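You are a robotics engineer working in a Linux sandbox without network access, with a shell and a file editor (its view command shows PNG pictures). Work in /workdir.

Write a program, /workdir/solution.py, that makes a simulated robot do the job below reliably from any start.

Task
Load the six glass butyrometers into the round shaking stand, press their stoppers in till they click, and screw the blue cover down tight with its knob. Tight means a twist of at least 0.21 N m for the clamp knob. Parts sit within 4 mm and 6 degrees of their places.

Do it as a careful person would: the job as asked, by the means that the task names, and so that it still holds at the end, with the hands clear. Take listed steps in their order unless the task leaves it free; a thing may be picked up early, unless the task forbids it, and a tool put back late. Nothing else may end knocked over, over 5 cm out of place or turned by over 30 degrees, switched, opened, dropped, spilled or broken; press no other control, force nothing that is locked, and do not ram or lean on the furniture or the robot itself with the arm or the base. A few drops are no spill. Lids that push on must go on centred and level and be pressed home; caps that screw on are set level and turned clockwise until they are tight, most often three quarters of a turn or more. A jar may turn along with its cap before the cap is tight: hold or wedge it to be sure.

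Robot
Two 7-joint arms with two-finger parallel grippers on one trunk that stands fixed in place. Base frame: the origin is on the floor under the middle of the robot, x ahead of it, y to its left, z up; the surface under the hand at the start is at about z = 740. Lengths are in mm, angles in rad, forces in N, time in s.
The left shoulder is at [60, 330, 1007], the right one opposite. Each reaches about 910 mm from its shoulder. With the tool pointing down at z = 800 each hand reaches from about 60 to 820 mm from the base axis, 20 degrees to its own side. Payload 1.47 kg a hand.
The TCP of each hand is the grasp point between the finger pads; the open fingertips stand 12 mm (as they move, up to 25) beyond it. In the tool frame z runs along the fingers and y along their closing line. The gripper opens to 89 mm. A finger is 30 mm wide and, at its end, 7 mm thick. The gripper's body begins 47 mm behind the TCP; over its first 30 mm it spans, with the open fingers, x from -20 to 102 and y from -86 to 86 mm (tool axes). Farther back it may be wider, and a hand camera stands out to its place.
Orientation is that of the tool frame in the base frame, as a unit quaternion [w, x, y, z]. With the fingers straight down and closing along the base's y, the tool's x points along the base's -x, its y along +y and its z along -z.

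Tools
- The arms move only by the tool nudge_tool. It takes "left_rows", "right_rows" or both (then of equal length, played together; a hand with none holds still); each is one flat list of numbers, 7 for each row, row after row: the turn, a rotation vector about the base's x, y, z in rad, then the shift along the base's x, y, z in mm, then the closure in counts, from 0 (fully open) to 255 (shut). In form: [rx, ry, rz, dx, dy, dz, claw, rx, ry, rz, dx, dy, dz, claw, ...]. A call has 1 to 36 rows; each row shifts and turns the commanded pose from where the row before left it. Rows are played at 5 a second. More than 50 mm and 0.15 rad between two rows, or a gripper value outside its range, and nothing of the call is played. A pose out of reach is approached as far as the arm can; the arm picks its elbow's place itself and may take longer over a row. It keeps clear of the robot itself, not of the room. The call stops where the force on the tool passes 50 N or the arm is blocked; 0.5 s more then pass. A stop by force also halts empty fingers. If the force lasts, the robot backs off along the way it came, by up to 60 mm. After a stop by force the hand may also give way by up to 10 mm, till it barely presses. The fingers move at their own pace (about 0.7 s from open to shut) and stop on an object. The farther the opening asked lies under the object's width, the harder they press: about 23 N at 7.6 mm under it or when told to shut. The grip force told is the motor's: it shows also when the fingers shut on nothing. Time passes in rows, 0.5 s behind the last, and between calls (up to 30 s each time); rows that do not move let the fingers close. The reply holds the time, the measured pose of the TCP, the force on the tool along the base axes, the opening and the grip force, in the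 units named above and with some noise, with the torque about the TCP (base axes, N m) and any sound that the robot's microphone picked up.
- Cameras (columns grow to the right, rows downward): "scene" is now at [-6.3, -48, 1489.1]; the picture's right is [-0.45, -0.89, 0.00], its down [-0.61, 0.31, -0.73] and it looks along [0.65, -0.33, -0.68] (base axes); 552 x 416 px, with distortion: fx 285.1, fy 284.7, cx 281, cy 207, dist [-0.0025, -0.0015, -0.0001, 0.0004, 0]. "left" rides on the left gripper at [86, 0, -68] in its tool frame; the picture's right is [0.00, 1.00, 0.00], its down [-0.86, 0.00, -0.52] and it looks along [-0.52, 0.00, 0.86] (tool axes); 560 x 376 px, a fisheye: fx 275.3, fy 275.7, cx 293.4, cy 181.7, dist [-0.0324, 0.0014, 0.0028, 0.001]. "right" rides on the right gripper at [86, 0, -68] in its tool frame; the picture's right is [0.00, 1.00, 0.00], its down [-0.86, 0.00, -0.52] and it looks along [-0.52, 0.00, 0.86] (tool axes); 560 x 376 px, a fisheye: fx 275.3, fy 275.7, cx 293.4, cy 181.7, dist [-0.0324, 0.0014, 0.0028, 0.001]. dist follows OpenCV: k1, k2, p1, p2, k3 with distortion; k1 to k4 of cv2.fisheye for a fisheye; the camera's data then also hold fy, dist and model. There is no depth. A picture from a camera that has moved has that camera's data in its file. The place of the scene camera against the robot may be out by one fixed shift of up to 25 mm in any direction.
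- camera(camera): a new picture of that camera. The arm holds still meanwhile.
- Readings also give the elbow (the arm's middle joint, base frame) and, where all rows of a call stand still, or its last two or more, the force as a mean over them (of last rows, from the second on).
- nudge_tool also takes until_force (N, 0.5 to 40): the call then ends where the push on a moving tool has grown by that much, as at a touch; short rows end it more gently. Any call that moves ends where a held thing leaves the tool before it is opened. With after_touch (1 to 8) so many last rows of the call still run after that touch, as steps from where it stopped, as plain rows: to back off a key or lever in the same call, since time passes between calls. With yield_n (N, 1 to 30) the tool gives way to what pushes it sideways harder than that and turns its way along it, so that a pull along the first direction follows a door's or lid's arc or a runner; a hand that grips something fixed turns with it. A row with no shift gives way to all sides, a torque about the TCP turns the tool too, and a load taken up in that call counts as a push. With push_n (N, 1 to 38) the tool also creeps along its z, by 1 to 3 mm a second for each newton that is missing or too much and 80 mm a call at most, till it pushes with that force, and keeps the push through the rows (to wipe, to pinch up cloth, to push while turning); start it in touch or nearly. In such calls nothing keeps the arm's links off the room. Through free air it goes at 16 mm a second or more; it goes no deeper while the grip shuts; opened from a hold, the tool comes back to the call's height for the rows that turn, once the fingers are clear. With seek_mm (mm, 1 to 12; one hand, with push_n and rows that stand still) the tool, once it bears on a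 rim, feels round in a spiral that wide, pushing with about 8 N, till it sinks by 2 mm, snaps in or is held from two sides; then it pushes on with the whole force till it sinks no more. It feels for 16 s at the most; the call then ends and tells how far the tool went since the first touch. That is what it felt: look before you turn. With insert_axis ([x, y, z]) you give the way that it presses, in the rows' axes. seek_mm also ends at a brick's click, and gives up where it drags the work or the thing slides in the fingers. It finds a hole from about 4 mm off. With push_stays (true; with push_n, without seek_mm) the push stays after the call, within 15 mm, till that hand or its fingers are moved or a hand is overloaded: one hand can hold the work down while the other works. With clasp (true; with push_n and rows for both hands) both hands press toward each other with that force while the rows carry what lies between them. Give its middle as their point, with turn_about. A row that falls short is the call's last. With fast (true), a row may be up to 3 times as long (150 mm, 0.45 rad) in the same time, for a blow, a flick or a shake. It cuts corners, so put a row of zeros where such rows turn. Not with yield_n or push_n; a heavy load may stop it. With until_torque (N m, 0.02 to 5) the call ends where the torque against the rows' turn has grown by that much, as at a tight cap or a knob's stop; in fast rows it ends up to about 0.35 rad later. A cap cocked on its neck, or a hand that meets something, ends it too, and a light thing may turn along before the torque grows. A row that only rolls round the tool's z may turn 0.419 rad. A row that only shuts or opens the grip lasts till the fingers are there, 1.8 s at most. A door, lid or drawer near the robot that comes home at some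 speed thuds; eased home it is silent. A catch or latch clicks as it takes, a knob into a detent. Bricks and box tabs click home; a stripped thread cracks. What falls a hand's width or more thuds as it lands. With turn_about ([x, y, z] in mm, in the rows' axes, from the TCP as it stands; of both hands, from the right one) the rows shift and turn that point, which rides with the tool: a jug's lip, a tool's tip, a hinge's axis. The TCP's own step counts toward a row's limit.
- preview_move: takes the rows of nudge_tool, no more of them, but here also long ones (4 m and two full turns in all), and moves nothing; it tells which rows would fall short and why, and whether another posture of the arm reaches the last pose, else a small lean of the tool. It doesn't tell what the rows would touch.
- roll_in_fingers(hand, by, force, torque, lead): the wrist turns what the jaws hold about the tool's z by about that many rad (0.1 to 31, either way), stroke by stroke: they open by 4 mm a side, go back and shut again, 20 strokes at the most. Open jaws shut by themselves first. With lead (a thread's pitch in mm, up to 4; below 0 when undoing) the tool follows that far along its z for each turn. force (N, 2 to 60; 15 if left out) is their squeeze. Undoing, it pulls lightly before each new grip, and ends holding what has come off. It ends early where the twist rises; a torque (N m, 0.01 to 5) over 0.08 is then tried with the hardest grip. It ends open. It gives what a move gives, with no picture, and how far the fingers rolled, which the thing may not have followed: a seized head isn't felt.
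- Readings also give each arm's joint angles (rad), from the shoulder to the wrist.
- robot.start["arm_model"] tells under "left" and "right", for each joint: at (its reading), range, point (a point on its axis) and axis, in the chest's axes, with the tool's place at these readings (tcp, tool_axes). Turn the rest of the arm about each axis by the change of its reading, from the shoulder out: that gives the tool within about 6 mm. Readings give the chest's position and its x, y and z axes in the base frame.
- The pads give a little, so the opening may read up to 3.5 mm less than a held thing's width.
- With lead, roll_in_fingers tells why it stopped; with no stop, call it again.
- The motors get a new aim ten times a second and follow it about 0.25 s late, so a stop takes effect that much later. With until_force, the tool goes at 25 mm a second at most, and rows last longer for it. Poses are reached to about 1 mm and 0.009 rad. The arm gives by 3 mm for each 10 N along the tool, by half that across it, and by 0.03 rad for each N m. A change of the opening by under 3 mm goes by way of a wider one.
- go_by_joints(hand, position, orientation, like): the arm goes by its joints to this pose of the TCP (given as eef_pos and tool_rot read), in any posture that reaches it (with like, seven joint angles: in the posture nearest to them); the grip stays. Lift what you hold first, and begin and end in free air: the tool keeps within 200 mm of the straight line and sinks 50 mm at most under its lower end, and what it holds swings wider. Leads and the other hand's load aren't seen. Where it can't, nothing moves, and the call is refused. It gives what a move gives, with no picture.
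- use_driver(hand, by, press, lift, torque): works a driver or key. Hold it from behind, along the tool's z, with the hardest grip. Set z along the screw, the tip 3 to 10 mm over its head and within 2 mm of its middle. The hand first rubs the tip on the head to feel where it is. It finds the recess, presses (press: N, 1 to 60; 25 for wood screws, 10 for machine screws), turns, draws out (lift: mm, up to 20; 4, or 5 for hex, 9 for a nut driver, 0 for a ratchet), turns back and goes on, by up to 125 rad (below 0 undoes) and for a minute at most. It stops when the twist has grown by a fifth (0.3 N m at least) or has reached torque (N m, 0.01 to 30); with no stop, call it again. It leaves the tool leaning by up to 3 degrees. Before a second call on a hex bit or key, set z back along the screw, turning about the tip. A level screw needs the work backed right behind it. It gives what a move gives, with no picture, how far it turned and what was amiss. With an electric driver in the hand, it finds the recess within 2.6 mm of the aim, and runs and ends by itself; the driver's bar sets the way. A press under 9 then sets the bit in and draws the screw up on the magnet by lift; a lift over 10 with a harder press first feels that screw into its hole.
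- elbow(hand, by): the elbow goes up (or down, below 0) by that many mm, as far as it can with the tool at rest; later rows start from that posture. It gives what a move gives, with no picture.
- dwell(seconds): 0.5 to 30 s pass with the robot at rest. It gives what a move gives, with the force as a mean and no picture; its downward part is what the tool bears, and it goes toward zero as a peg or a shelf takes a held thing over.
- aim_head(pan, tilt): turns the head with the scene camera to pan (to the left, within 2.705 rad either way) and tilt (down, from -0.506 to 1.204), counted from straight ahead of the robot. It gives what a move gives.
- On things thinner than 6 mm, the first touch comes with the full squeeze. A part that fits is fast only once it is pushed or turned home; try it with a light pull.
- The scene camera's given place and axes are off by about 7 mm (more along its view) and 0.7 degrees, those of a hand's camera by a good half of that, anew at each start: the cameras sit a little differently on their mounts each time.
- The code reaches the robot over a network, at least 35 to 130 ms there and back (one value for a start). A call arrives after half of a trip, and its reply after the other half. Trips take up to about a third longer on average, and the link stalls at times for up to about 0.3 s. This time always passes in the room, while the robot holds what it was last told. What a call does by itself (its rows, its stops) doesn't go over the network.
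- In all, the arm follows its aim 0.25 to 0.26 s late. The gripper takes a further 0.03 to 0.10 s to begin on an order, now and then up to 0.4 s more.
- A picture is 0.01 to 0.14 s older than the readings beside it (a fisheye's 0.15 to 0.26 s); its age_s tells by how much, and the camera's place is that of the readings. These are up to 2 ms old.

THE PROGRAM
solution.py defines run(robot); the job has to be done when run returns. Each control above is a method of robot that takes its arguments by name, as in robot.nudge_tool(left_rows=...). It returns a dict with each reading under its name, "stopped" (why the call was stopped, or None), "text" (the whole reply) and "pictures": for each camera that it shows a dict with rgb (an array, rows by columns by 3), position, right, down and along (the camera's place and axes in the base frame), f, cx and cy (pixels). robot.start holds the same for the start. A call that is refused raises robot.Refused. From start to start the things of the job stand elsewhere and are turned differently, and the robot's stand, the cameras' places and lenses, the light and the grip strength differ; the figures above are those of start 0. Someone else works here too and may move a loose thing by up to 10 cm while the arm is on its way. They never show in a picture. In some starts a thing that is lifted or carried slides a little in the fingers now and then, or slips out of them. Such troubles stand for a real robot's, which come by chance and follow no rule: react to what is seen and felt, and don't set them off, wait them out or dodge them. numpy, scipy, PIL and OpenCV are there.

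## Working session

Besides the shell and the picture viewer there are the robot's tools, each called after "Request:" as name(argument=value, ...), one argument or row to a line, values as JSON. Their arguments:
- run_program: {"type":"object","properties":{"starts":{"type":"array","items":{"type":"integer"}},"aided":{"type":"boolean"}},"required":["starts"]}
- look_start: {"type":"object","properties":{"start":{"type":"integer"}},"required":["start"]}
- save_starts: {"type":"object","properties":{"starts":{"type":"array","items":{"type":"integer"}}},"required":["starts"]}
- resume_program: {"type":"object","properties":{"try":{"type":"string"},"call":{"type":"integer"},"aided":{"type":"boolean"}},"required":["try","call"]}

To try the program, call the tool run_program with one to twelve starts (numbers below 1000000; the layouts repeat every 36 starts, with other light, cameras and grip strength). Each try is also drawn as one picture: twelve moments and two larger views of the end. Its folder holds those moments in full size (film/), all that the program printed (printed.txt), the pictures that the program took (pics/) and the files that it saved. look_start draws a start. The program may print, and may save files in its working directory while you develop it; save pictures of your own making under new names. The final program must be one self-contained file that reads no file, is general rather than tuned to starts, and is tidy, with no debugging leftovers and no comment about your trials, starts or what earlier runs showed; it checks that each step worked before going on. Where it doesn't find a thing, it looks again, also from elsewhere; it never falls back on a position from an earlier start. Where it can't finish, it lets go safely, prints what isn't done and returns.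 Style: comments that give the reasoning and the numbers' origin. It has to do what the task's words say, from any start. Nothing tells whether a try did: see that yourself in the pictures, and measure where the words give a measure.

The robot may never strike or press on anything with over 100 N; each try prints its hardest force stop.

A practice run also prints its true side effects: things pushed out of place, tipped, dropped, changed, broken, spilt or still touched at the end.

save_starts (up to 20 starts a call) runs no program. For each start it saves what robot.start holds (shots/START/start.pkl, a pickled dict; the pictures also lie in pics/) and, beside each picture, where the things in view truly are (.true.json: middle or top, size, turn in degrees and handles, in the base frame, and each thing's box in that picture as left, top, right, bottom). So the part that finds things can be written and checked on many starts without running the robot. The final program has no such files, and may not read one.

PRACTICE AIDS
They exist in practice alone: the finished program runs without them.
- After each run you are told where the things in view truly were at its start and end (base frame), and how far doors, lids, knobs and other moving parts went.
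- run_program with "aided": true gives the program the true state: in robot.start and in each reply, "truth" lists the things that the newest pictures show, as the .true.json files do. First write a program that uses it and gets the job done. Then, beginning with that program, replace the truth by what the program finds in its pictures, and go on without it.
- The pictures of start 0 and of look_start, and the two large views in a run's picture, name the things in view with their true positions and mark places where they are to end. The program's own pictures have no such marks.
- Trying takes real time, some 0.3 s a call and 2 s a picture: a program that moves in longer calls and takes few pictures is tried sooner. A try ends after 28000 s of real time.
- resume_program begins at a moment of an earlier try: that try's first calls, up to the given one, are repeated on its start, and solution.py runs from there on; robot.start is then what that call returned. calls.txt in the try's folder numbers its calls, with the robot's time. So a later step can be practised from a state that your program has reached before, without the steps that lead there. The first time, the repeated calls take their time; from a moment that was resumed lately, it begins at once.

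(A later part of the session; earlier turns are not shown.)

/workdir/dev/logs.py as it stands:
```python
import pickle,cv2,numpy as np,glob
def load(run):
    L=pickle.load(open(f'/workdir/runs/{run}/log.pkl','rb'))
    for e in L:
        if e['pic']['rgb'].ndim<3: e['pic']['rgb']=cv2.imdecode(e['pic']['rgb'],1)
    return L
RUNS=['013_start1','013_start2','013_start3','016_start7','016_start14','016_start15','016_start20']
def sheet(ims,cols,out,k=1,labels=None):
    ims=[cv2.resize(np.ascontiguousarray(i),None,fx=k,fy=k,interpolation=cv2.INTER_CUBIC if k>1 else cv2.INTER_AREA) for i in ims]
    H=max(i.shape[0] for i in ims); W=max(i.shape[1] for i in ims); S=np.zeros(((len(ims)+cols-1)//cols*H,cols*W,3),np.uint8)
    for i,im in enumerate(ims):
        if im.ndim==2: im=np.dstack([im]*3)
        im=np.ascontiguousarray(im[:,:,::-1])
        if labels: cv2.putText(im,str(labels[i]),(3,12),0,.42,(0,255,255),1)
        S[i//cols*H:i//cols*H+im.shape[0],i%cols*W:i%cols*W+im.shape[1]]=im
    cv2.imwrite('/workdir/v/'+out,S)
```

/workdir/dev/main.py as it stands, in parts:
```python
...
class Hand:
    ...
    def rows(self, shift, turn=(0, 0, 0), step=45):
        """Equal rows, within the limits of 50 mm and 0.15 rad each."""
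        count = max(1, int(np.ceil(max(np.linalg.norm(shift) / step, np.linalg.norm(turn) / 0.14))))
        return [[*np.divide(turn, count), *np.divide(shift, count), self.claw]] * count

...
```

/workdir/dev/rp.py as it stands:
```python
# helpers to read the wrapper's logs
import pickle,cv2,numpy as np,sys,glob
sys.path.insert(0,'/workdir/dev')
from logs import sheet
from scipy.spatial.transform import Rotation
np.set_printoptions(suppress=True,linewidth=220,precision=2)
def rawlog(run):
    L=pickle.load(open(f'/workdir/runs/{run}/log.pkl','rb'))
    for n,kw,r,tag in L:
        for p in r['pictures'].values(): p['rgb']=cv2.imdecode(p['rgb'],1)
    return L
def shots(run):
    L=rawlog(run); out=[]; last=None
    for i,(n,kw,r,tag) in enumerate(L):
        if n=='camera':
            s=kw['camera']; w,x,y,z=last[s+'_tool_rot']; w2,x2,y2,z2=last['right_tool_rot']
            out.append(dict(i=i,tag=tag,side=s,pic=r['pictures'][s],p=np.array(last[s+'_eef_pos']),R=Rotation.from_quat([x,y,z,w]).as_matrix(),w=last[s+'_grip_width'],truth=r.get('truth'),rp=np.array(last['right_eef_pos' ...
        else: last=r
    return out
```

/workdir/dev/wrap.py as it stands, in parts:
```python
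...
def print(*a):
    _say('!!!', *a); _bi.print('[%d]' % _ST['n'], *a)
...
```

View /workdir/runs/019_start5/film.png

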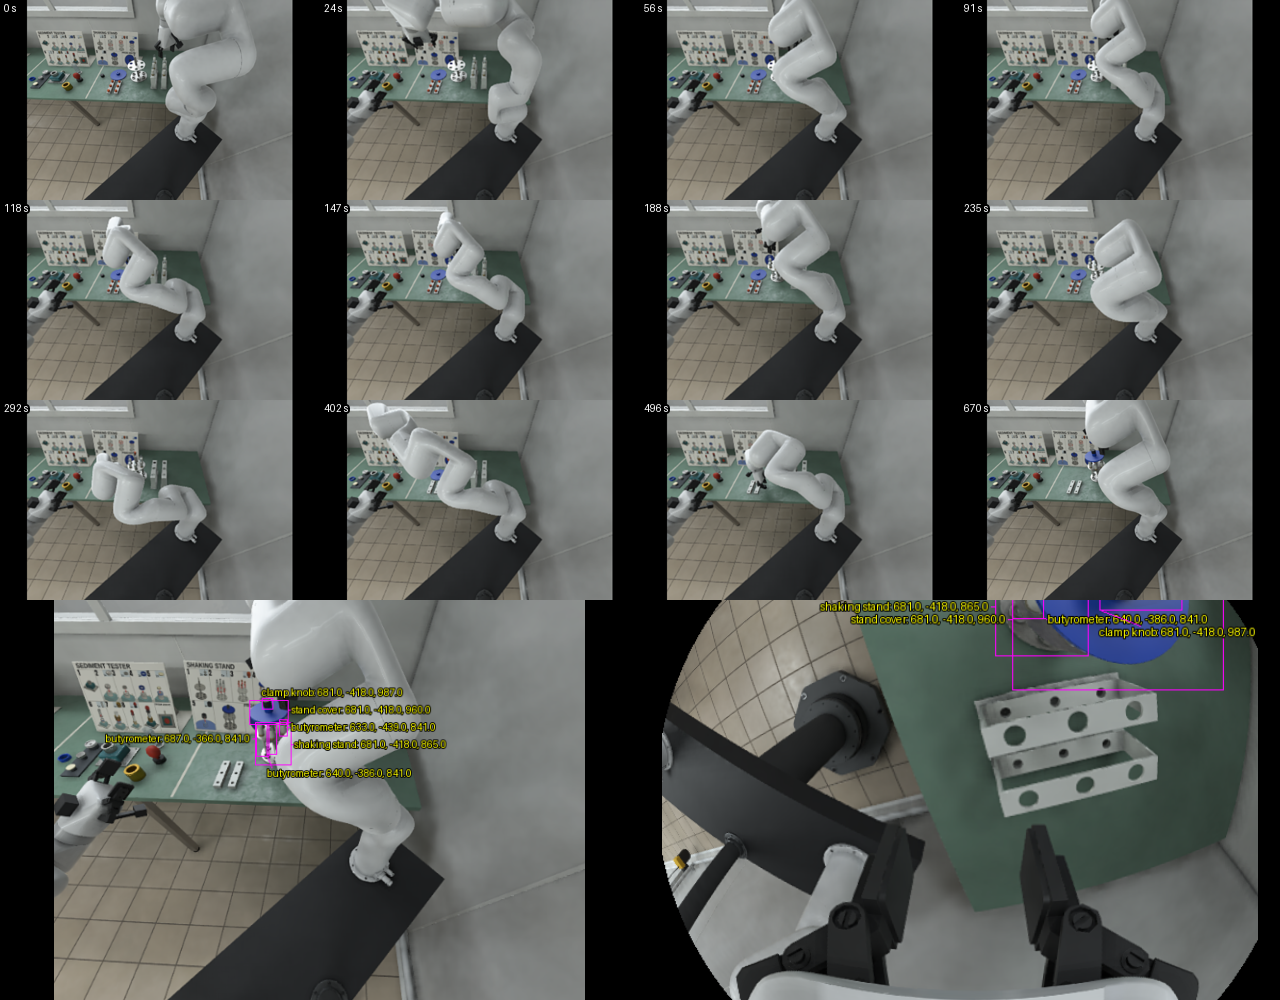

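Request:
run_program(
  starts=[10,11,12,13,16,17,18,19,21,22,23,24],
  aided=true,
)

```text
start 10: the program ran to its end; ended at 829 s after 544 calls; force stops 0; side effects: none; picture: runs/020_start10/film.png
truly, at the start (base frame, mm): shaking stand middle [650.0, -379.0, 865.0], turned -145.0 degrees; butyrometer middle [502.0, -446.0, 841.0], turned -135.0 degrees; butyrometer middle [442.0, -506.0, 841.0], turned -135.0 degrees; butyrometer middle [555.0, -499.0, 841.0], turned -135.0 degrees; butyrometer middle [495.0, -559.0, 841.0], turned -135.0 degrees; butyrometer middle [608.0, -552.0, 841.0], turned -135.0 degrees; butyrometer middle [548.0, -612.0, 841.0], turned -135.0 degrees; stand cover middle [861.0, -286.0, 755.0], turned -135.0 degrees; rubber stopper middle [646.0, -172.0, 759.0], turned -135.0 degrees; rubber stopper middle [688.0, -130.0, 759.0], turned -135.0 degrees; rubber stopper middle [682.0, -209.0, 759.0], turned -135.0 degrees; rubber stopper middle [725.0, -166.0, 759.0], turned -135.0 degrees; rubber stopper middle [719.0, -246.0, 759.0], turned -135.0 degrees; rubber stopper middle [762.0, -203.0, 759.0], turned -135.0 degrees; clamp knob middle [798.0, -83.0, 751.0], turned -106.0 degrees
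truly, at the end (base frame, mm): shaking stand middle [650.0, -378.0, 865.0], turned -144.0 degrees; butyrometer middle [646.0, -327.0, 841.0], turned -144.0 degrees; butyrometer middle [603.0, -357.0, 841.0], turned -85.0 degrees; butyrometer middle [697.0, -400.0, 841.0], turned -144.0 degrees; butyrometer middle [608.0, -408.0, 841.0], turned -130.0 degrees; stand cover middle [651.0, -379.0, 960.0], turned -85.0 degrees; rubber stopper middle [656.0, -430.0, 937.0], turned -55.0 degrees; rubber stopper middle [603.0, -357.0, 937.0], turned -115.0 degrees; rubber stopper middle [693.0, -348.0, 937.0], turned -60.0 degrees; rubber stopper middle [608.0, -408.0, 937.0], turned -128.0 degrees; rubber stopper middle [697.0, -401.0, 937.0], turned -104.0 degrees; rubber stopper middle [646.0, -327.0, 937.0], turned -165.0 degrees; clamp knob middle [650.0, -378.0, 987.0], turned -99.0 degrees
[200] Trouble: the butyrometer is not in the fingers
[471] Trouble: the knob is not where it was
[544] Done: six butyrometers loaded and stoppered, the cover on and its knob tight.

start 11: the program ran to its end; ended at 707 s after 445 calls; force stops 0; side effects: none; picture: runs/020_start11/film.png
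truly, at the start (base frame, mm): shaking stand middle [635.0, -390.0, 865.0], turned -124.0 degrees; butyrometer middle [502.0, -446.0, 841.0], turned -135.0 degrees; butyrometer middle [442.0, -506.0, 841.0], turned -135.0 degrees; butyrometer middle [555.0, -499.0, 841.0], turned -135.0 degrees; butyrometer middle [495.0, -559.0, 841.0], turned -135.0 degrees; butyrometer middle [608.0, -552.0, 841.0], turned -135.0 degrees; butyrometer middle [548.0, -612.0, 841.0], turned -135.0 degrees; stand cover middle [803.0, -306.0, 755.0], turned -134.0 degrees; rubber stopper middle [646.0, -172.0, 759.0], turned -135.0 degrees; rubber stopper middle [688.0, -130.0, 759.0], turned -135.0 degrees; rubber stopper middle [682.0, -209.0, 759.0], turned -135.0 degrees; rubber stopper middle [725.0, -166.0, 759.0], turned -135.0 degrees; rubber stopper middle [719.0, -246.0, 759.0], turned -135.0 degrees; rubber stopper middle [762.0, -203.0, 759.0], turned -135.0 degrees; clamp knob middle [813.0, -143.0, 751.0], turned -130.0 degrees
truly, at the end (base frame, mm): shaking stand middle [635.0, -391.0, 865.0], turned -124.0 degrees; butyrometer middle [583.0, -387.0, 841.0], turned -65.0 degrees; butyrometer middle [665.0, -348.0, 841.0], turned -85.0 degrees; butyrometer middle [612.0, -343.0, 841.0], turned -125.0 degrees; butyrometer middle [605.0, -434.0, 841.0], turned -125.0 degrees; stand cover middle [636.0, -391.0, 960.0], turned -125.0 degrees; rubber stopper middle [665.0, -348.0, 937.0], turned 174.0 degrees; rubber stopper middle [583.0, -387.0, 937.0], turned -146.0 degrees; rubber stopper middle [658.0, -438.0, 937.0], turned 165.0 degrees; rubber stopper middle [612.0, -343.0, 937.0], turned -145.0 degrees; rubber stopper middle [687.0, -395.0, 937.0], turned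 -145.0 degrees; rubber stopper middle [605.0, -434.0, 937.0], turned -96.0 degrees; clamp knob middle [635.0, -391.0, 987.0], turned -150.0 degrees
[445] Done: six butyrometers loaded and stoppered, the cover on and its knob tight.

start 12: the program ran to its end; ended at 691 s after 416 calls; force stops 0; side effects: none; picture: runs/020_start12/film.png
truly, at the start (base frame, mm): shaking stand middle [697.0, -411.0, 865.0], turned -150.0 degrees; butyrometer middle [502.0, -446.0, 841.0], turned -135.0 degrees; butyrometer middle [442.0, -506.0, 841.0], turned -135.0 degrees; butyrometer middle [555.0, -499.0, 841.0], turned -135.0 degrees; butyrometer middle [495.0, -559.0, 841.0], turned -135.0 degrees; butyrometer middle [608.0, -552.0, 841.0], turned -135.0 degrees; butyrometer middle [548.0, -612.0, 841.0], turned -135.0 degrees; stand cover middle [849.0, -273.0, 755.0], turned -133.0 degrees; rubber stopper middle [646.0, -172.0, 759.0], turned -135.0 degrees; rubber stopper middle [688.0, -130.0, 759.0], turned -135.0 degrees; rubber stopper middle [682.0, -209.0, 759.0], turned -135.0 degrees; rubber stopper middle [725.0, -166.0, 759.0], turned -135.0 degrees; rubber stopper middle [719.0, -246.0, 759.0], turned -135.0 degrees; rubber stopper middle [762.0, -203.0, 759.0], turned -135.0 degrees; clamp knob middle [713.0, -85.0, 751.0], turned -139.0 degrees
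truly, at the end (base frame, mm): shaking stand middle [697.0, -411.0, 865.0], turned -150.0 degrees; butyrometer middle [742.0, -437.0, 841.0], turned -144.0 degrees; butyrometer middle [652.0, -437.0, 841.0], turned -145.0 degrees; butyrometer middle [697.0, -360.0, 841.0], turned -155.0 degrees; butyrometer middle [696.0, -462.0, 841.0], turned -85.0 degrees; butyrometer middle [743.0, -385.0, 841.0], turned -95.0 degrees; butyrometer middle [652.0, -385.0, 841.0], turned -97.0 degrees; stand cover middle [696.0, -411.0, 960.0], turned -91.0 degrees; rubber stopper middle [697.0, -360.0, 937.0], turned -145.0 degrees; rubber stopper middle [652.0, -385.0, 937.0], turned -159.0 degrees; rubber stopper middle [743.0, -385.0, 937.0], turned -126.0 degrees; rubber stopper middle [652.0, -437.0, 937.0], turned -125.0 degrees; rubber stopper middle [742.0, -437.0, 937.0], turned -136.0 degrees; rubber stopper middle [697.0, -462.0, 937.0], turned -86.0 degrees; clamp knob middle [697.0, -411.0, 987.0], turned -155.0 degrees
[416] Done: six butyrometers loaded and stoppered, the cover on and its knob tight.

start 13: the program ran to its end; ended at 753 s after 469 calls; force stops 0; side effects: none; picture: runs/020_start13/film.png
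truly, at the start (base frame, mm): shaking stand middle [695.0, -421.0, 865.0], turned -150.0 degrees; butyrometer middle [502.0, -446.0, 841.0], turned -135.0 degrees; butyrometer middle [442.0, -506.0, 841.0], turned -135.0 degrees; butyrometer middle [555.0, -499.0, 841.0], turned -135.0 degrees; butyrometer middle [495.0, -559.0, 841.0], turned -135.0 degrees; butyrometer middle [608.0, -552.0, 841.0], turned -135.0 degrees; butyrometer middle [548.0, -612.0, 841.0], turned -135.0 degrees; stand cover middle [857.0, -255.0, 755.0], turned -135.0 degrees; rubber stopper middle [646.0, -172.0, 759.0], turned -135.0 degrees; rubber stopper middle [688.0, -130.0, 759.0], turned -135.0 degrees; rubber stopper middle [682.0, -209.0, 759.0], turned -135.0 degrees; rubber stopper middle [725.0, -166.0, 759.0], turned -135.0 degrees; rubber stopper middle [719.0, -246.0, 759.0], turned -135.0 degrees; rubber stopper middle [762.0, -203.0, 759.0], turned -135.0 degrees; clamp knob middle [739.0, -82.0, 751.0], turned -115.0 degrees
truly, at the end (base frame, mm): shaking stand middle [695.0, -421.0, 865.0], turned -150.0 degrees; butyrometer middle [696.0, -368.0, 841.0], turned -154.0 degrees; butyrometer middle [650.0, -446.0, 841.0], turned -145.0 degrees; butyrometer middle [740.0, -447.0, 841.0], turned -135.0 degrees; butyrometer middle [694.0, -473.0, 841.0], turned -84.0 degrees; butyrometer middle [740.0, -395.0, 841.0], turned -95.0 degrees; butyrometer middle [650.0, -395.0, 841.0], turned -95.0 degrees; stand cover middle [695.0, -421.0, 960.0], turned -150.0 degrees; rubber stopper middle [696.0, -368.0, 937.0], turned -145.0 degrees; rubber stopper middle [650.0, -395.0, 937.0], turned -85.0 degrees; rubber stopper middle [740.0, -395.0, 937.0], turned -125.0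 degrees; rubber stopper middle [650.0, -447.0, 937.0], turned -125.0 degrees; rubber stopper middle [740.0, -447.0, 937.0], turned -135.0 degrees; rubber stopper middle [694.0, -473.0, 937.0], turned -85.0 degrees; clamp knob middle [695.0, -421.0, 987.0], turned -93.0 degrees
[426] Trouble: the knob is not where it was
[469] Done: six butyrometers loaded and stoppered, the cover on and its knob tight.

start 16: the program ran to its end; ended at 429 s after 309 calls; force stops 0; side effects: none; picture: runs/020_start16/film.png
truly, at the start (base frame, mm): shaking stand middle [637.0, -399.0, 865.0], turned -125.0 degrees; butyrometer middle [502.0, -446.0, 841.0], turned -135.0 degrees; butyrometer middle [442.0, -506.0, 841.0], turned -135.0 degrees; butyrometer middle [555.0, -499.0, 841.0], turned -135.0 degrees; butyrometer middle [495.0, -559.0, 841.0], turned -135.0 degrees; butyrometer middle [608.0, -552.0, 841.0], turned -135.0 degrees; butyrometer middle [548.0, -612.0, 841.0], turned -135.0 degrees; stand cover middle [883.0, -298.0, 755.0], turned -152.0 degrees; rubber stopper middle [646.0, -172.0, 759.0], turned -135.0 degrees; rubber stopper middle [688.0, -130.0, 759.0], turned -135.0 degrees; rubber stopper middle [682.0, -209.0, 759.0], turned -135.0 degrees; rubber stopper middle [725.0, -166.0, 759.0], turned -135.0 degrees; rubber stopper middle [719.0, -246.0, 759.0], turned -135.0 degrees; rubber stopper middle [762.0, -203.0, 759.0], turned -135.0 degrees; clamp knob middle [832.0, -103.0, 751.0], turned -151.0 degrees
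truly, at the end (base frame, mm): shaking stand middle [638.0, -399.0, 865.0], turned -125.0 degrees; butyrometer middle [689.0, -404.0, 841.0], turned -135.0 degrees; butyrometer middle [586.0, -395.0, 841.0], turned -63.0 degrees; butyrometer middle [668.0, -356.0, 841.0], turned -84.0 degrees; butyrometer middle [660.0, -447.0, 841.0], turned 175.0 degrees; butyrometer middle [616.0, -353.0, 841.0], turned -125.0 degrees; butyrometer middle [544.0, -619.0, 844.0], turned -147.0 degrees; stand cover middle [883.0, -298.0, 755.0], turned -152.0 degrees; rubber stopper middle [646.0, -172.0, 759.0], turned -135.0 degrees; rubber stopper middle [688.0, -130.0, 759.0], turned -135.0 degrees; rubber stopper middle [682.0, -209.0, 759.0], turned -135.0 degrees; rubber stopper middle [725.0, -166.0, 759.0], turned -135.0 degrees; rubber stopper middle [719.0, -246.0, 759.0], turned -135.0 degrees; rubber stopper middle [762.0, -203.0, 759.0], turned -135.0 degrees; clamp knob middle [832.0, -103.0, 751.0], turned -151.0 degrees
[185] Trouble: stopped in row 5 (right hand): the held thing left the tool; the commanded pose is now the measured one
[217] Trouble: no butyrometer is to be seen
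[247] Trouble: no butyrometer is to be seen
[277] Trouble: no butyrometer is to be seen
[307] Trouble: no butyrometer is to be seen
[309] Not done: 1 butyrometer(s) to put in, 6 stopper(s) to put in, 1 cover(s) to put in, 1 knob(s) to put in, the knob to tighten.

start 17: the program ran to its end; ended at 748 s after 504 calls; force stops 0; side effects: none; picture: runs/020_start17/film.png
truly, at the start (base frame, mm): shaking stand middle [654.0, -396.0, 865.0], turned -139.0 degrees; butyrometer middle [502.0, -445.0, 841.0], turned -135.0 degrees; butyrometer middle [442.0, -506.0, 841.0], turned -135.0 degrees; butyrometer middle [555.0, -499.0, 841.0], turned -135.0 degrees; butyrometer middle [495.0, -559.0, 841.0], turned -135.0 degrees; butyrometer middle [608.0, -552.0, 841.0], turned -135.0 degrees; butyrometer middle [548.0, -612.0, 841.0], turned -135.0 degrees; stand cover middle [810.0, -302.0, 755.0], turned -139.0 degrees; rubber stopper middle [646.0, -172.0, 759.0], turned -135.0 degrees; rubber stopper middle [688.0, -129.0, 759.0], turned -135.0 degrees; rubber stopper middle [682.0, -209.0, 759.0], turned -135.0 degrees; rubber stopper middle [725.0, -166.0, 759.0], turned -135.0 degrees; rubber stopper middle [719.0, -245.0, 759.0], turned -135.0 degrees; rubber stopper middle [762.0, -203.0, 759.0], turned -135.0 degrees; clamp knob middle [757.0, -79.0, 751.0], turned -144.0 degrees
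truly, at the end (base frame, mm): shaking stand middle [654.0, -396.0, 865.0], turned -139.0 degrees; butyrometer middle [644.0, -345.0, 841.0], turned -131.0 degrees; butyrometer middle [693.0, -362.0, 841.0], turned -83.0 degrees; butyrometer middle [604.0, -378.0, 841.0], turned -83.0 degrees; butyrometer middle [702.0, -414.0, 841.0], turned -135.0 degrees; butyrometer middle [614.0, -429.0, 841.0], turned -134.0 degrees; stand cover middle [654.0, -395.0, 960.0], turned -80.0 degrees; rubber stopper middle [644.0, -345.0, 937.0], turned -135.0 degrees; rubber stopper middle [604.0, -378.0, 937.0], turned 165.0 degrees; rubber stopper middle [693.0, -362.0, 937.0], turned -55.0 degrees; rubber stopper middle [614.0, -429.0, 937.0], turned -146.0 degrees; rubber stopper middle [702.0, -414.0, 937.0], turned -135.0 degrees; rubber stopper middle [663.0, -447.0, 937.0], turned -168.0 degrees; clamp knob middle [654.0, -396.0, 987.0], turned 140.0 degrees
[131] Trouble: the butyrometer is not in the fingers
[189] Trouble: stopped in row 3 (right hand): the held thing left the tool; the commanded pose is now the measured one
[504] Done: six butyrometers loaded and stoppered, the cover on and its knob tight.

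start 18: the program ran to its end; ended at 716 s after 442 calls; force stops 0; side effects: none; picture: runs/020_start18/film.png
truly, at the start (base frame, mm): shaking stand middle [651.0, -391.0, 865.0], turned -140.0 degrees; butyrometer middle [502.0, -446.0, 841.0], turned -135.0 degrees; butyrometer middle [442.0, -506.0, 841.0], turned -135.0 degrees; butyrometer middle [555.0, -499.0, 841.0], turned -135.0 degrees; butyrometer middle [495.0, -559.0, 841.0], turned -135.0 degrees; butyrometer middle [608.0, -552.0, 841.0], turned -135.0 degrees; butyrometer middle [548.0, -612.0, 841.0], turned -135.0 degrees; stand cover middle [852.0, -309.0, 755.0], turned -161.0 degrees; rubber stopper middle [646.0, -172.0, 759.0], turned -135.0 degrees; rubber stopper middle [688.0, -130.0, 759.0], turned -135.0 degrees; rubber stopper middle [682.0, -209.0, 759.0], turned -135.0 degrees; rubber stopper middle [725.0, -166.0, 759.0], turned -135.0 degrees; rubber stopper middle [719.0, -246.0, 759.0], turned -135.0 degrees; rubber stopper middle [762.0, -203.0, 759.0], turned -135.0 degrees; clamp knob middle [755.0, -118.0, 751.0], turned -147.0 degrees
truly, at the end (base frame, mm): shaking stand middle [651.0, -391.0, 865.0], turned -140.0 degrees; butyrometer middle [642.0, -340.0, 841.0], turned -144.0 degrees; butyrometer middle [692.0, -359.0, 841.0], turned -94.0 degrees; butyrometer middle [602.0, -373.0, 841.0], turned -84.0 degrees; butyrometer middle [700.0, -409.0, 841.0], turned -144.0 degrees; butyrometer middle [611.0, -424.0, 841.0], turned -135.0 degrees; stand cover middle [651.0, -392.0, 960.0], turned -140.0 degrees; rubber stopper middle [642.0, -340.0, 937.0], turned -136.0 degrees; rubber stopper middle [602.0, -373.0, 937.0], turned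 -75.0 degrees; rubber stopper middle [692.0, -359.0, 937.0], turned -55.0 degrees; rubber stopper middle [611.0, -424.0, 937.0], turned -135.0 degrees; rubber stopper middle [700.0, -409.0, 937.0], turned -135.0 degrees; rubber stopper middle [660.0, -442.0, 937.0], turned -75.0 degrees; clamp knob middle [651.0, -391.0, 987.0], turned 171.0 degrees
[442] Done: six butyrometers loaded and stoppered, the cover on and its knob tight.

start 19: the program ran to its end; ended at 704 s after 445 calls; force stops 0; side effects: none; picture: runs/020_start19/film.png
truly, at the start (base frame, mm): shaking stand middle [679.0, -397.0, 865.0], turned -152.0 degrees; butyrometer middle [502.0, -446.0, 841.0], turned -135.0 degrees; butyrometer middle [442.0, -506.0, 841.0], turned -135.0 degrees; butyrometer middle [555.0, -499.0, 841.0], turned -135.0 degrees; butyrometer middle [495.0, -559.0, 841.0], turned -135.0 degrees; butyrometer middle [608.0, -552.0, 841.0], turned -135.0 degrees; butyrometer middle [548.0, -612.0, 841.0], turned -135.0 degrees; stand cover middle [884.0, -269.0, 755.0], turned -132.0 degrees; rubber stopper middle [646.0, -172.0, 759.0], turned -135.0 degrees; rubber stopper middle [688.0, -130.0, 759.0], turned -135.0 degrees; rubber stopper middle [682.0, -209.0, 759.0], turned -135.0 degrees; rubber stopper middle [725.0, -166.0, 759.0], turned -135.0 degrees; rubber stopper middle [719.0, -246.0, 759.0], turned -135.0 degrees; rubber stopper middle [762.0, -203.0, 759.0], turned -135.0 degrees; clamp knob middle [766.0, -106.0, 751.0], turned -161.0 degrees
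truly, at the end (base frame, mm): shaking stand middle [679.0, -397.0, 865.0], turned -152.0 degrees; butyrometer middle [723.0, -425.0, 841.0], turned -144.0 degrees; butyrometer middle [633.0, -422.0, 841.0], turned -144.0 degrees; butyrometer middle [724.0, -372.0, 841.0], turned -115.0 degrees; butyrometer middle [634.0, -370.0, 841.0], turned -96.0 degrees; butyrometer middle [681.0, -344.0, 841.0], turned -155.0 degrees; butyrometer middle [677.0, -449.0, 841.0], turned -85.0 degrees; stand cover middle [679.0, -397.0, 960.0], turned -92.0 degrees; rubber stopper middle [681.0, -344.0, 937.0], turned -165.0 degrees; rubber stopper middle [634.0, -370.0, 937.0], turned -86.0 degrees; rubber stopper middle [724.0, -372.0, 937.0], turned -75.0 degrees; rubber stopper middle [633.0, -422.0, 937.0], turned -125.0 degrees; rubber stopper middle [723.0, -425.0, 937.0], turned -115.0 degrees; rubber stopper middle [677.0, -449.0, 937.0], turned -85.0 degrees; clamp knob middle [679.0, -397.0, 987.0], turned -175.0 degrees
[445] Done: six butyrometers loaded and stoppered, the cover on and its knob tight.

start 21: the program ran to its end; ended at 819 s after 494 calls; force stops 0; side effects: none; picture: runs/020_start21/film.png
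truly, at the start (base frame, mm): shaking stand middle [654.0, -389.0, 865.0], turned -138.0 degrees; butyrometer middle [502.0, -446.0, 841.0], turned -135.0 degrees; butyrometer middle [442.0, -506.0, 841.0], turned -135.0 degrees; butyrometer middle [555.0, -499.0, 841.0], turned -135.0 degrees; butyrometer middle [495.0, -559.0, 841.0], turned -135.0 degrees; butyrometer middle [608.0, -552.0, 841.0], turned -135.0 degrees; butyrometer middle [548.0, -612.0, 841.0], turned -135.0 degrees; stand cover middle [856.0, -289.0, 755.0], turned -128.0 degrees; rubber stopper middle [646.0, -172.0, 759.0], turned -135.0 degrees; rubber stopper middle [688.0, -130.0, 759.0], turned -135.0 degrees; rubber stopper middle [682.0, -209.0, 759.0], turned -135.0 degrees; rubber stopper middle [725.0, -166.0, 759.0], turned -135.0 degrees; rubber stopper middle [719.0, -246.0, 759.0], turned -135.0 degrees; rubber stopper middle [762.0, -203.0, 759.0], turned -135.0 degrees; clamp knob middle [808.0, -158.0, 751.0], turned -169.0 degrees
truly, at the end (base frame, mm): shaking stand middle [684.0, -468.0, 865.0], turned -139.0 degrees; butyrometer middle [675.0, -417.0, 841.0], turned -146.0 degrees; butyrometer middle [645.0, -502.0, 841.0], turned -133.0 degrees; butyrometer middle [733.0, -485.0, 841.0], turned -133.0 degrees; butyrometer middle [634.0, -451.0, 841.0], turned -82.0 degrees; butyrometer middle [723.0, -434.0, 841.0], turned 174.0 degrees; butyrometer middle [695.0, -519.0, 841.0], turned -82.0 degrees; stand cover middle [684.0, -469.0, 960.0], turned -138.0 degrees; rubber stopper middle [674.0, -418.0, 937.0], turned -134.0 degrees; rubber stopper middle [634.0, -451.0, 937.0], turned -133.0 degrees; rubber stopper middle [723.0, -434.0, 937.0], turned -113.0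 degrees; rubber stopper middle [645.0, -502.0, 937.0], turned -142.0 degrees; rubber stopper middle [733.0, -485.0, 937.0], turned -134.0 degrees; rubber stopper middle [695.0, -519.0, 937.0], turned -153.0 degrees; clamp knob middle [684.0, -468.0, 987.0], turned 141.0 degrees
[34] Trouble: the views of the stand don't agree
[494] Done: six butyrometers loaded and stoppered, the cover on and its knob tight.

start 22: the program ran to its end; ended at 678 s after 402 calls; force stops 0; side effects: none; picture: runs/020_start22/film.png
truly, at the start (base frame, mm): shaking stand middle [707.0, -418.0, 865.0], turned -130.0 degrees; butyrometer middle [502.0, -446.0, 841.0], turned -135.0 degrees; butyrometer middle [442.0, -506.0, 841.0], turned -135.0 degrees; butyrometer middle [555.0, -499.0, 841.0], turned -135.0 degrees; butyrometer middle [495.0, -559.0, 841.0], turned -135.0 degrees; butyrometer middle [608.0, -552.0, 841.0], turned -135.0 degrees; butyrometer middle [548.0, -612.0, 841.0], turned -135.0 degrees; stand cover middle [828.0, -280.0, 755.0], turned -133.0 degrees; rubber stopper middle [646.0, -172.0, 759.0], turned -135.0 degrees; rubber stopper middle [688.0, -130.0, 759.0], turned -135.0 degrees; rubber stopper middle [682.0, -209.0, 759.0], turned -135.0 degrees; rubber stopper middle [725.0, -166.0, 759.0], turned -135.0 degrees; rubber stopper middle [719.0, -246.0, 759.0], turned -135.0 degrees; rubber stopper middle [762.0, -203.0, 759.0], turned -135.0 degrees; clamp knob middle [855.0, -124.0, 751.0], turned -103.0 degrees
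truly, at the end (base frame, mm): shaking stand middle [707.0, -418.0, 865.0], turned -130.0 degrees; butyrometer middle [690.0, -370.0, 841.0], turned -134.0 degrees; butyrometer middle [674.0, -458.0, 841.0], turned -125.0 degrees; butyrometer middle [655.0, -409.0, 841.0], turned 175.0 degrees; butyrometer middle [741.0, -378.0, 841.0], turned -175.0 degrees; stand cover middle [707.0, -418.0, 960.0], turned -130.0 degrees; rubber stopper middle [674.0, -458.0, 937.0], turned -126.0 degrees; rubber stopper middle [655.0, -409.0, 937.0], turned 175.0 degrees; rubber stopper middle [741.0, -378.0, 937.0], turned -105.0 degrees; rubber stopper middle [690.0, -370.0, 937.0], turned -145.0 degrees; rubber stopper middle [759.0, -427.0, 937.0], turned -135.0 degrees; rubber stopper middle [725.0, -467.0, 937.0], turned -145.0 degrees; clamp knob middle [707.0, -418.0, 987.0], turned -92.0 degrees
[402] Done: six butyrometers loaded and stoppered, the cover on and its knob tight.

start 23: the program ran to its end; ended at 656 s after 398 calls; force stops 0; side effects: none; picture: runs/020_start23/film.png
truly, at the start (base frame, mm): shaking stand middle [659.0, -373.0, 865.0], turned -141.0 degrees; butyrometer middle [502.0, -446.0, 841.0], turned -135.0 degrees; butyrometer middle [442.0, -506.0, 841.0], turned -135.0 degrees; butyrometer middle [555.0, -499.0, 841.0], turned -135.0 degrees; butyrometer middle [495.0, -559.0, 841.0], turned -135.0 degrees; butyrometer middle [608.0, -552.0, 841.0], turned -135.0 degrees; butyrometer middle [548.0, -612.0, 841.0], turned -135.0 degrees; stand cover middle [854.0, -281.0, 755.0], turned -116.0 degrees; rubber stopper middle [646.0, -172.0, 759.0], turned -135.0 degrees; rubber stopper middle [688.0,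 -130.0, 759.0], turned -135.0 degrees; rubber stopper middle [682.0, -209.0, 759.0], turned -135.0 degrees; rubber stopper middle [725.0, -166.0, 759.0], turned -135.0 degrees; rubber stopper middle [719.0, -246.0, 759.0], turned -135.0 degrees; rubber stopper middle [762.0, -203.0, 759.0], turned -135.0 degrees; clamp knob middle [784.0, -115.0, 751.0], turned -123.0 degrees
truly, at the end (base frame, mm): shaking stand middle [659.0, -373.0, 865.0], turned -141.0 degrees; butyrometer middle [652.0, -321.0, 841.0], turned -145.0 degrees; butyrometer middle [610.0, -354.0, 841.0], turned -85.0 degrees; butyrometer middle [618.0, -406.0, 841.0], turned -135.0 degrees; stand cover middle [659.0, -373.0, 960.0], turned -81.0 degrees; rubber stopper middle [652.0, -322.0, 937.0], turned -135.0 degrees; rubber stopper middle [610.0, -354.0, 937.0], turned -76.0 degrees; rubber stopper middle [699.0, -340.0, 937.0], turned -55.0 degrees; rubber stopper middle [618.0, -406.0, 937.0], turned -135.0 degrees; rubber stopper middle [708.0, -391.0, 937.0], turned -96.0 degrees; rubber stopper middle [666.0, -424.0, 937.0], turned -75.0 degrees; clamp knob middle [659.0, -373.0, 987.0], turned -98.0 degrees
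[398] Done: six butyrometers loaded and stoppered, the cover on and its knob tight.

start 24: the program ran to its end; ended at 737 s after 443 calls; force stops 0; side effects: none; picture: runs/020_start24/film.png
truly, at the start (base frame, mm): shaking stand middle [664.0, -378.0, 865.0], turned -135.0 degrees; butyrometer middle [502.0, -446.0, 841.0], turned -135.0 degrees; butyrometer middle [442.0, -506.0, 841.0], turned -135.0 degrees; butyrometer middle [555.0, -499.0, 841.0], turned -135.0 degrees; butyrometer middle [495.0, -559.0, 841.0], turned -135.0 degrees; butyrometer middle [608.0, -552.0, 841.0], turned -135.0 degrees; butyrometer middle [548.0, -612.0, 841.0], turned -135.0 degrees; stand cover middle [870.0, -259.0, 755.0], turned -136.0 degrees; rubber stopper middle [646.0, -172.0, 759.0], turned -135.0 degrees; rubber stopper middle [688.0, -130.0, 759.0], turned -135.0 degrees; rubber stopper middle [682.0, -209.0, 759.0], turned -135.0 degrees; rubber stopper middle [725.0, -166.0, 759.0], turned -135.0 degrees; rubber stopper middle [719.0, -246.0, 759.0], turned -135.0 degrees; rubber stopper middle [762.0, -203.0, 759.0], turned -135.0 degrees; clamp knob middle [861.0, -110.0, 751.0], turned -146.0 degrees
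truly, at the end (base frame, mm): shaking stand middle [664.0, -378.0, 865.0], turned -135.0 degrees; butyrometer middle [651.0, -327.0, 841.0], turned -135.0 degrees; butyrometer middle [613.0, -363.0, 841.0], turned -75.0 degrees; butyrometer middle [626.0, -415.0, 841.0], turned -135.0 degrees; stand cover middle [664.0, -378.0, 960.0], turned -136.0 degrees; rubber stopper middle [651.0, -327.0, 937.0], turned -155.0 degrees; rubber stopper middle [613.0, -363.0, 937.0], turned -155.0 degrees; rubber stopper middle [701.0, -342.0, 937.0], turned -56.0 degrees; rubber stopper middle [626.0, -415.0, 937.0], turned -105.0 degrees; rubber stopper middle [713.0, -392.0, 937.0], turned -105.0 degrees; rubber stopper middle [676.0, -428.0, 937.0], turned 165.0 degrees; clamp knob middle [664.0, -378.0, 987.0], turned -177.0 degrees
[443] Done: six butyrometers loaded and stoppered, the cover on and its knob tight.
```

```bash
cd /workdir; cat > dev/tr.py <<'E'
from rp import *
run=sys.argv[1]; a,b=int(sys.argv[2]),int(sys.argv[3]); name=sys.argv[4] if len(sys.argv)>4 else None
L=pickle.load(open(f'/workdir/runs/{run}/log.pkl','rb'))
for i in range(a,b+1):
    n,kw,r,tag=L[i]; rows=np.array(kw.get('right_rows',[])).reshape(-1,7)
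    T=[t for t in r.get('truth') or [] if t['name']==name]
    p=np.array(r.get('right_eef_pos',p if i>a else [0,0,0]))
    t=min(T,key=lambda t:np.linalg.norm(np.array(t['centre'][:2])-p[:2])) if T else None
    print(i,r.get('t'),n[:5],tag.split('/')[-1],len(rows),rows[:,3:6].sum(0).round(0) if len(rows) else '',p,r.get('right_grip_width'),r.get('right_force'),(r.get('stopped') or '')[:70],[l for l in r['text'].split('\n') if 'heard' in l],(t['centre'],t['tilt']) if t else '')
E
cd dev; python tr.py 020_start16 172 190 butyrometer; echo; python tr.py 020_start17 126 133 butyrometer;  python tr.py 020_start17 184 191 butyrometer; echo; python tr.py 020_start10 195 202 butyrometer
```

```text
172 237.5 nudge load_tube 2 [0. 0. 0.] [ 583.6 -395.2  944.7] 32.0 [-1.1, -0.8, -0.2]  [] ([586.0, -395.0, 841.0], 0)
173 238.5 nudge load_tube 2 [ 0.  0. 40.] [ 584.9 -394.6  984.5] 32.0 [0.0, 0.0, -0.6]  [] ([586.0, -395.0, 841.0], 0)
174 240.0 nudge pick 2 [ 0.  0. 56.] [ 585.  -393.2 1040.7] 34.1 [-0.4, -0.3, -0.1]  [] ([586.0, -395.0, 841.0], 0)
175 242.5 nudge pick 9 [ -38. -218.   -1.] [ 546.5 -612.9 1039.8] 34.1 [-1.1, 0.2, -0.4]  [] ([548.0, -612.0, 841.0], 0)
176 243.5 nudge pick 2 [  1.   2. -52.] [ 547.7 -610.5  987.2] 34.1 [0.0, -0.7, -0.3]  [] ([548.0, -612.0, 841.0], 0)
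177 244.3 nudge pick 1 [-0. -0.  1.] [ 546.9 -611.5  988.4] 34.1 [0.5, 0.5, 0.2]  [] ([548.0, -612.0, 841.0], 0)
178 245.5 dwell pick 0  [ 546.9 -611.5  988.2] 34.1 [0.0, 0.5, -0.1]  [] ([548.0, -612.0, 841.0], 0)
179 None camer pick 0  [ 546.9 -611.5  988.2] None None  [] ([548.0, -612.0, 841.0], 0)
180 246.5 nudge pick 1 [  0.   0. -23.] [ 546.6 -610.   964.7] 34.1 [0.9, -0.1, -0.2]  [] ([548.0, -612.0, 841.0], 0)
181 247.3 nudge pick 1 [ 1. -1.  0.] [ 547.7 -611.   965.5] 34.1 [-0.2, -0.2, -0.3]  [] ([548.0, -612.0, 841.0], 0)
182 249.0 nudge pick 5 [  0.   0. -22.] [ 547.6 -611.1  943.8] 34.1 [-0.9, 0.2, -0.6]  [] ([548.0, -612.0, 841.0], 0)
183 250.2 nudge pick 2 [0. 0. 0.] [ 547.6 -611.2  944. ] 16.8 [-0.4, -0.5, 0.2]  [] ([548.0, -611.0, 841.0], 0)
184 251.4 nudge pick 3 [ 0.  0. 25.] [ 548.3 -610.6  969.5] 16.8 [-0.3, 0.0, -0.3]  [] ([549.0, -611.0, 866.0], 0)
185 253.5 nudge load_tube 5 [  0.   0. 111.] [ 548.8 -610.6 1081. ] 0.0 [0.6, 0.1, -0.1] stopped in row 5 (right hand): the held thing left the tool; the comma [] ([544.0, -619.0, 844.0], 25)
186 255.0 nudge free_hand 3 [0. 0. 0.] [ 548.8 -610.6 1081.1] 13.9 [0.0, 0.3, 0.2]  [] ([544.0, -619.0, 844.0], 25)
187 255.8 nudge survey 1 [0. 0. 0.] [ 548.8 -610.6 1081.1] 13.9 [0.4, 0.5, -0.6]  [] ([544.0, -619.0, 844.0], 25)
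188 257.2 nudge survey 4 [-79. 141.  49.] [ 469.2 -468.5 1129.6] 88.5 [-0.2, -0.3, -0.3]  [] ([586.0, -395.0, 841.0], 0)
189 258.3 dwell survey 0  [ 469.7 -468.3 1130.6] 88.5 [-0.2, -0.3, -0.2]  [] ([586.0, -395.0, 841.0], 0)
190 None camer survey 0  [ 469.7 -468.3 1130.6] None None  [] ([586.0, -395.0, 841.0], 0)

126 161.2 nudge pick 5 [  0.   0. -22.] [ 492.3 -556.2  944.4] 34.1 [-0.8, -0.9, 0.1]  [] ([495.0, -559.0, 841.0], 0)
127 162.0 nudge pick 1 [ 2. -1. -2.] [ 494.3 -558.1  942.7] 34.1 [-0.5, 0.1, 0.9]  [] ([495.0, -559.0, 841.0], 0)
128 162.7 nudge pick 1 [-0.  1. -0.] [ 494.4 -558.   941.3] 34.1 [0.5, -0.2, 0.0]  [] ([495.0, -559.0, 841.0], 0)
129 163.5 nudge pick 1 [-0.  1.  1.] [ 493.3 -557.3  942.1] 34.1 [0.7, -0.3, -1.3]  [] ([495.0, -559.0, 841.0], 0)
130 164.6 nudge pick 2 [0. 0. 0.] [ 493.3 -557.2  941.9] 17.1 [-0.3, -0.3, -0.5]  [] ([495.0, -558.0, 841.0], 0)
131 165.7 nudge pick 3 [ 0.  0. 25.] [ 495.8 -557.1  966.2] 0.0 [-0.4, -0.1, -0.4]  [] ([494.0, -558.0, 841.0], 0)
132 167.3 nudge free_hand 4 [ 0.  0. 30.] [ 494.3 -556.1  996.8] 13.9 [1.1, 0.0, -0.7]  [] ([494.0, -559.0, 841.0], 0)
133 168.0 nudge survey 1 [ 0.  0. 43.] [ 494.6 -559.2 1037.9] 13.9 [0.7, 0.2, 0.3]  [] ([494.0, -559.0, 841.0], 0)
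184 226.3 nudge pick 5 [  0.   0. -22.] [ 443.3 -505.4  941.7] 34.1 [0.6, 0.2, 0.0]  [] ([442.0, -506.0, 841.0], 0)
185 227.1 nudge pick 1 [-2.  1.  1.] [ 440.6 -503.8  940.7] 34.1 [0.7, -0.4, 0.2]  [] ([442.0, -506.0, 841.0], 0)
186 227.8 nudge pick 1 [ 1. -0.  2.] [ 441.4 -504.5  943. ] 34.1 [-0.4, -0.3, -0.3]  [] ([442.0, -506.0, 841.0], 0)
187 229.2 nudge pick 2 [0. 0. 0.] [ 441.3 -504.5  942.9] 17.0 [-0.2, -0.1, -0.6]  [] ([442.0, -505.0, 841.0], 0)
188 230.3 nudge pick 3 [ 0.  0. 25.] [ 440.2 -503.8  968. ] 15.4 [-0.3, 0.9, -0.2]  [] ([442.0, -506.0, 841.0], 1)
189 231.4 nudge load_tube 5 [  0.   0. 111.] [ 440.8 -503.4 1003.2] 0.0 [-0.6, -0.1, 1.0] stopped in row 3 (right hand): the held thing left the tool; the comma [] ([441.0, -505.0, 841.0], 0)
190 233.0 nudge free_hand 4 [ 0.  0. 30.] [ 440.4 -503.7 1030.1] 14.2 [-0.9, 0.6, 0.2]  [] ([441.0, -505.0, 841.0], 0)
191 233.7 nudge survey 1 [ 0.  0. 10.] [ 440.3 -503.7 1041.5] 14.2 [0.7, 0.4, 0.0]  [] ([441.0, -505.0, 841.0], 0)

195 252.2 nudge pick 1 [-1. -1. -0.] [ 547.5 -611.1  965.1] 33.6 [-0.3, 1.1, 0.2]  [] ([548.0, -612.0, 841.0], 0)
196 253.8 nudge pick 5 [  0.   0. -22.] [ 545.4 -610.6  943. ] 33.6 [-0.4, -0.4, -0.3]  [] ([548.0, -612.0, 841.0], 0)
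197 254.6 nudge pick 1 [ 1. -0.  0.] [ 547.7 -609.7  943.7] 33.6 [-0.3, 0.7, 1.0]  [] ([548.0, -612.0, 841.0], 0)
198 255.3 nudge pick 1 [-1. -1. -1.] [ 547.2 -610.8  942.9] 33.6 [-0.3, -0.5, -1.2]  [] ([548.0, -612.0, 841.0], 0)
199 256.5 nudge pick 2 [0. 0. 0.] [ 547.1 -610.8  942.9] 17.0 [-0.4, -0.5, 0.0]  [] ([548.0, -611.0, 841.0], 0)
200 257.7 nudge pick 3 [ 0.  0. 25.] [ 546.3 -611.7  968.1] 9.1 [0.9, 0.4, 0.6]  [] ([548.0, -611.0, 841.0], 0)
201 259.3 nudge free_hand 4 [ 0.  0. 30.] [ 545.5 -612.1  996.7] 23.0 [1.1, -0.2, 0.3]  [] ([548.0, -611.0, 841.0], 0)
202 260.1 nudge survey 1 [ 0.  0. 43.] [ 546.1 -611.  1040.3] 23.0 [0.0, 0.2, -0.5]  [] ([548.0, -611.0, 841.0], 0)
```

```bash
cd /workdir/dev; python - <<'E'
from rp import *
S=[s for s in shots('020_start16') if 170<s['i']<218]
sheet([s['pic']['rgb'] for s in S[:6]],3,'a.png',1,[str(s['i']) for s in S])
for s in S[:4]: print(s['i'],[ (t['centre'],t['tilt'],t['foot_top_z']) for t in s['truth'] if t['name']=='butyrometer' and t['centre'][1]<-500])
E
```

```text
179 [([548.0, -612.0, 841.0], 0, [746.0, 936.0])]
190 [([544.0, -619.0, 844.0], 25, [751.0, 937.0])]
193 [([544.0, -619.0, 844.0], 25, [751.0, 937.0])]
196 [([544.0, -619.0, 844.0], 25, [751.0, 937.0])]
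```

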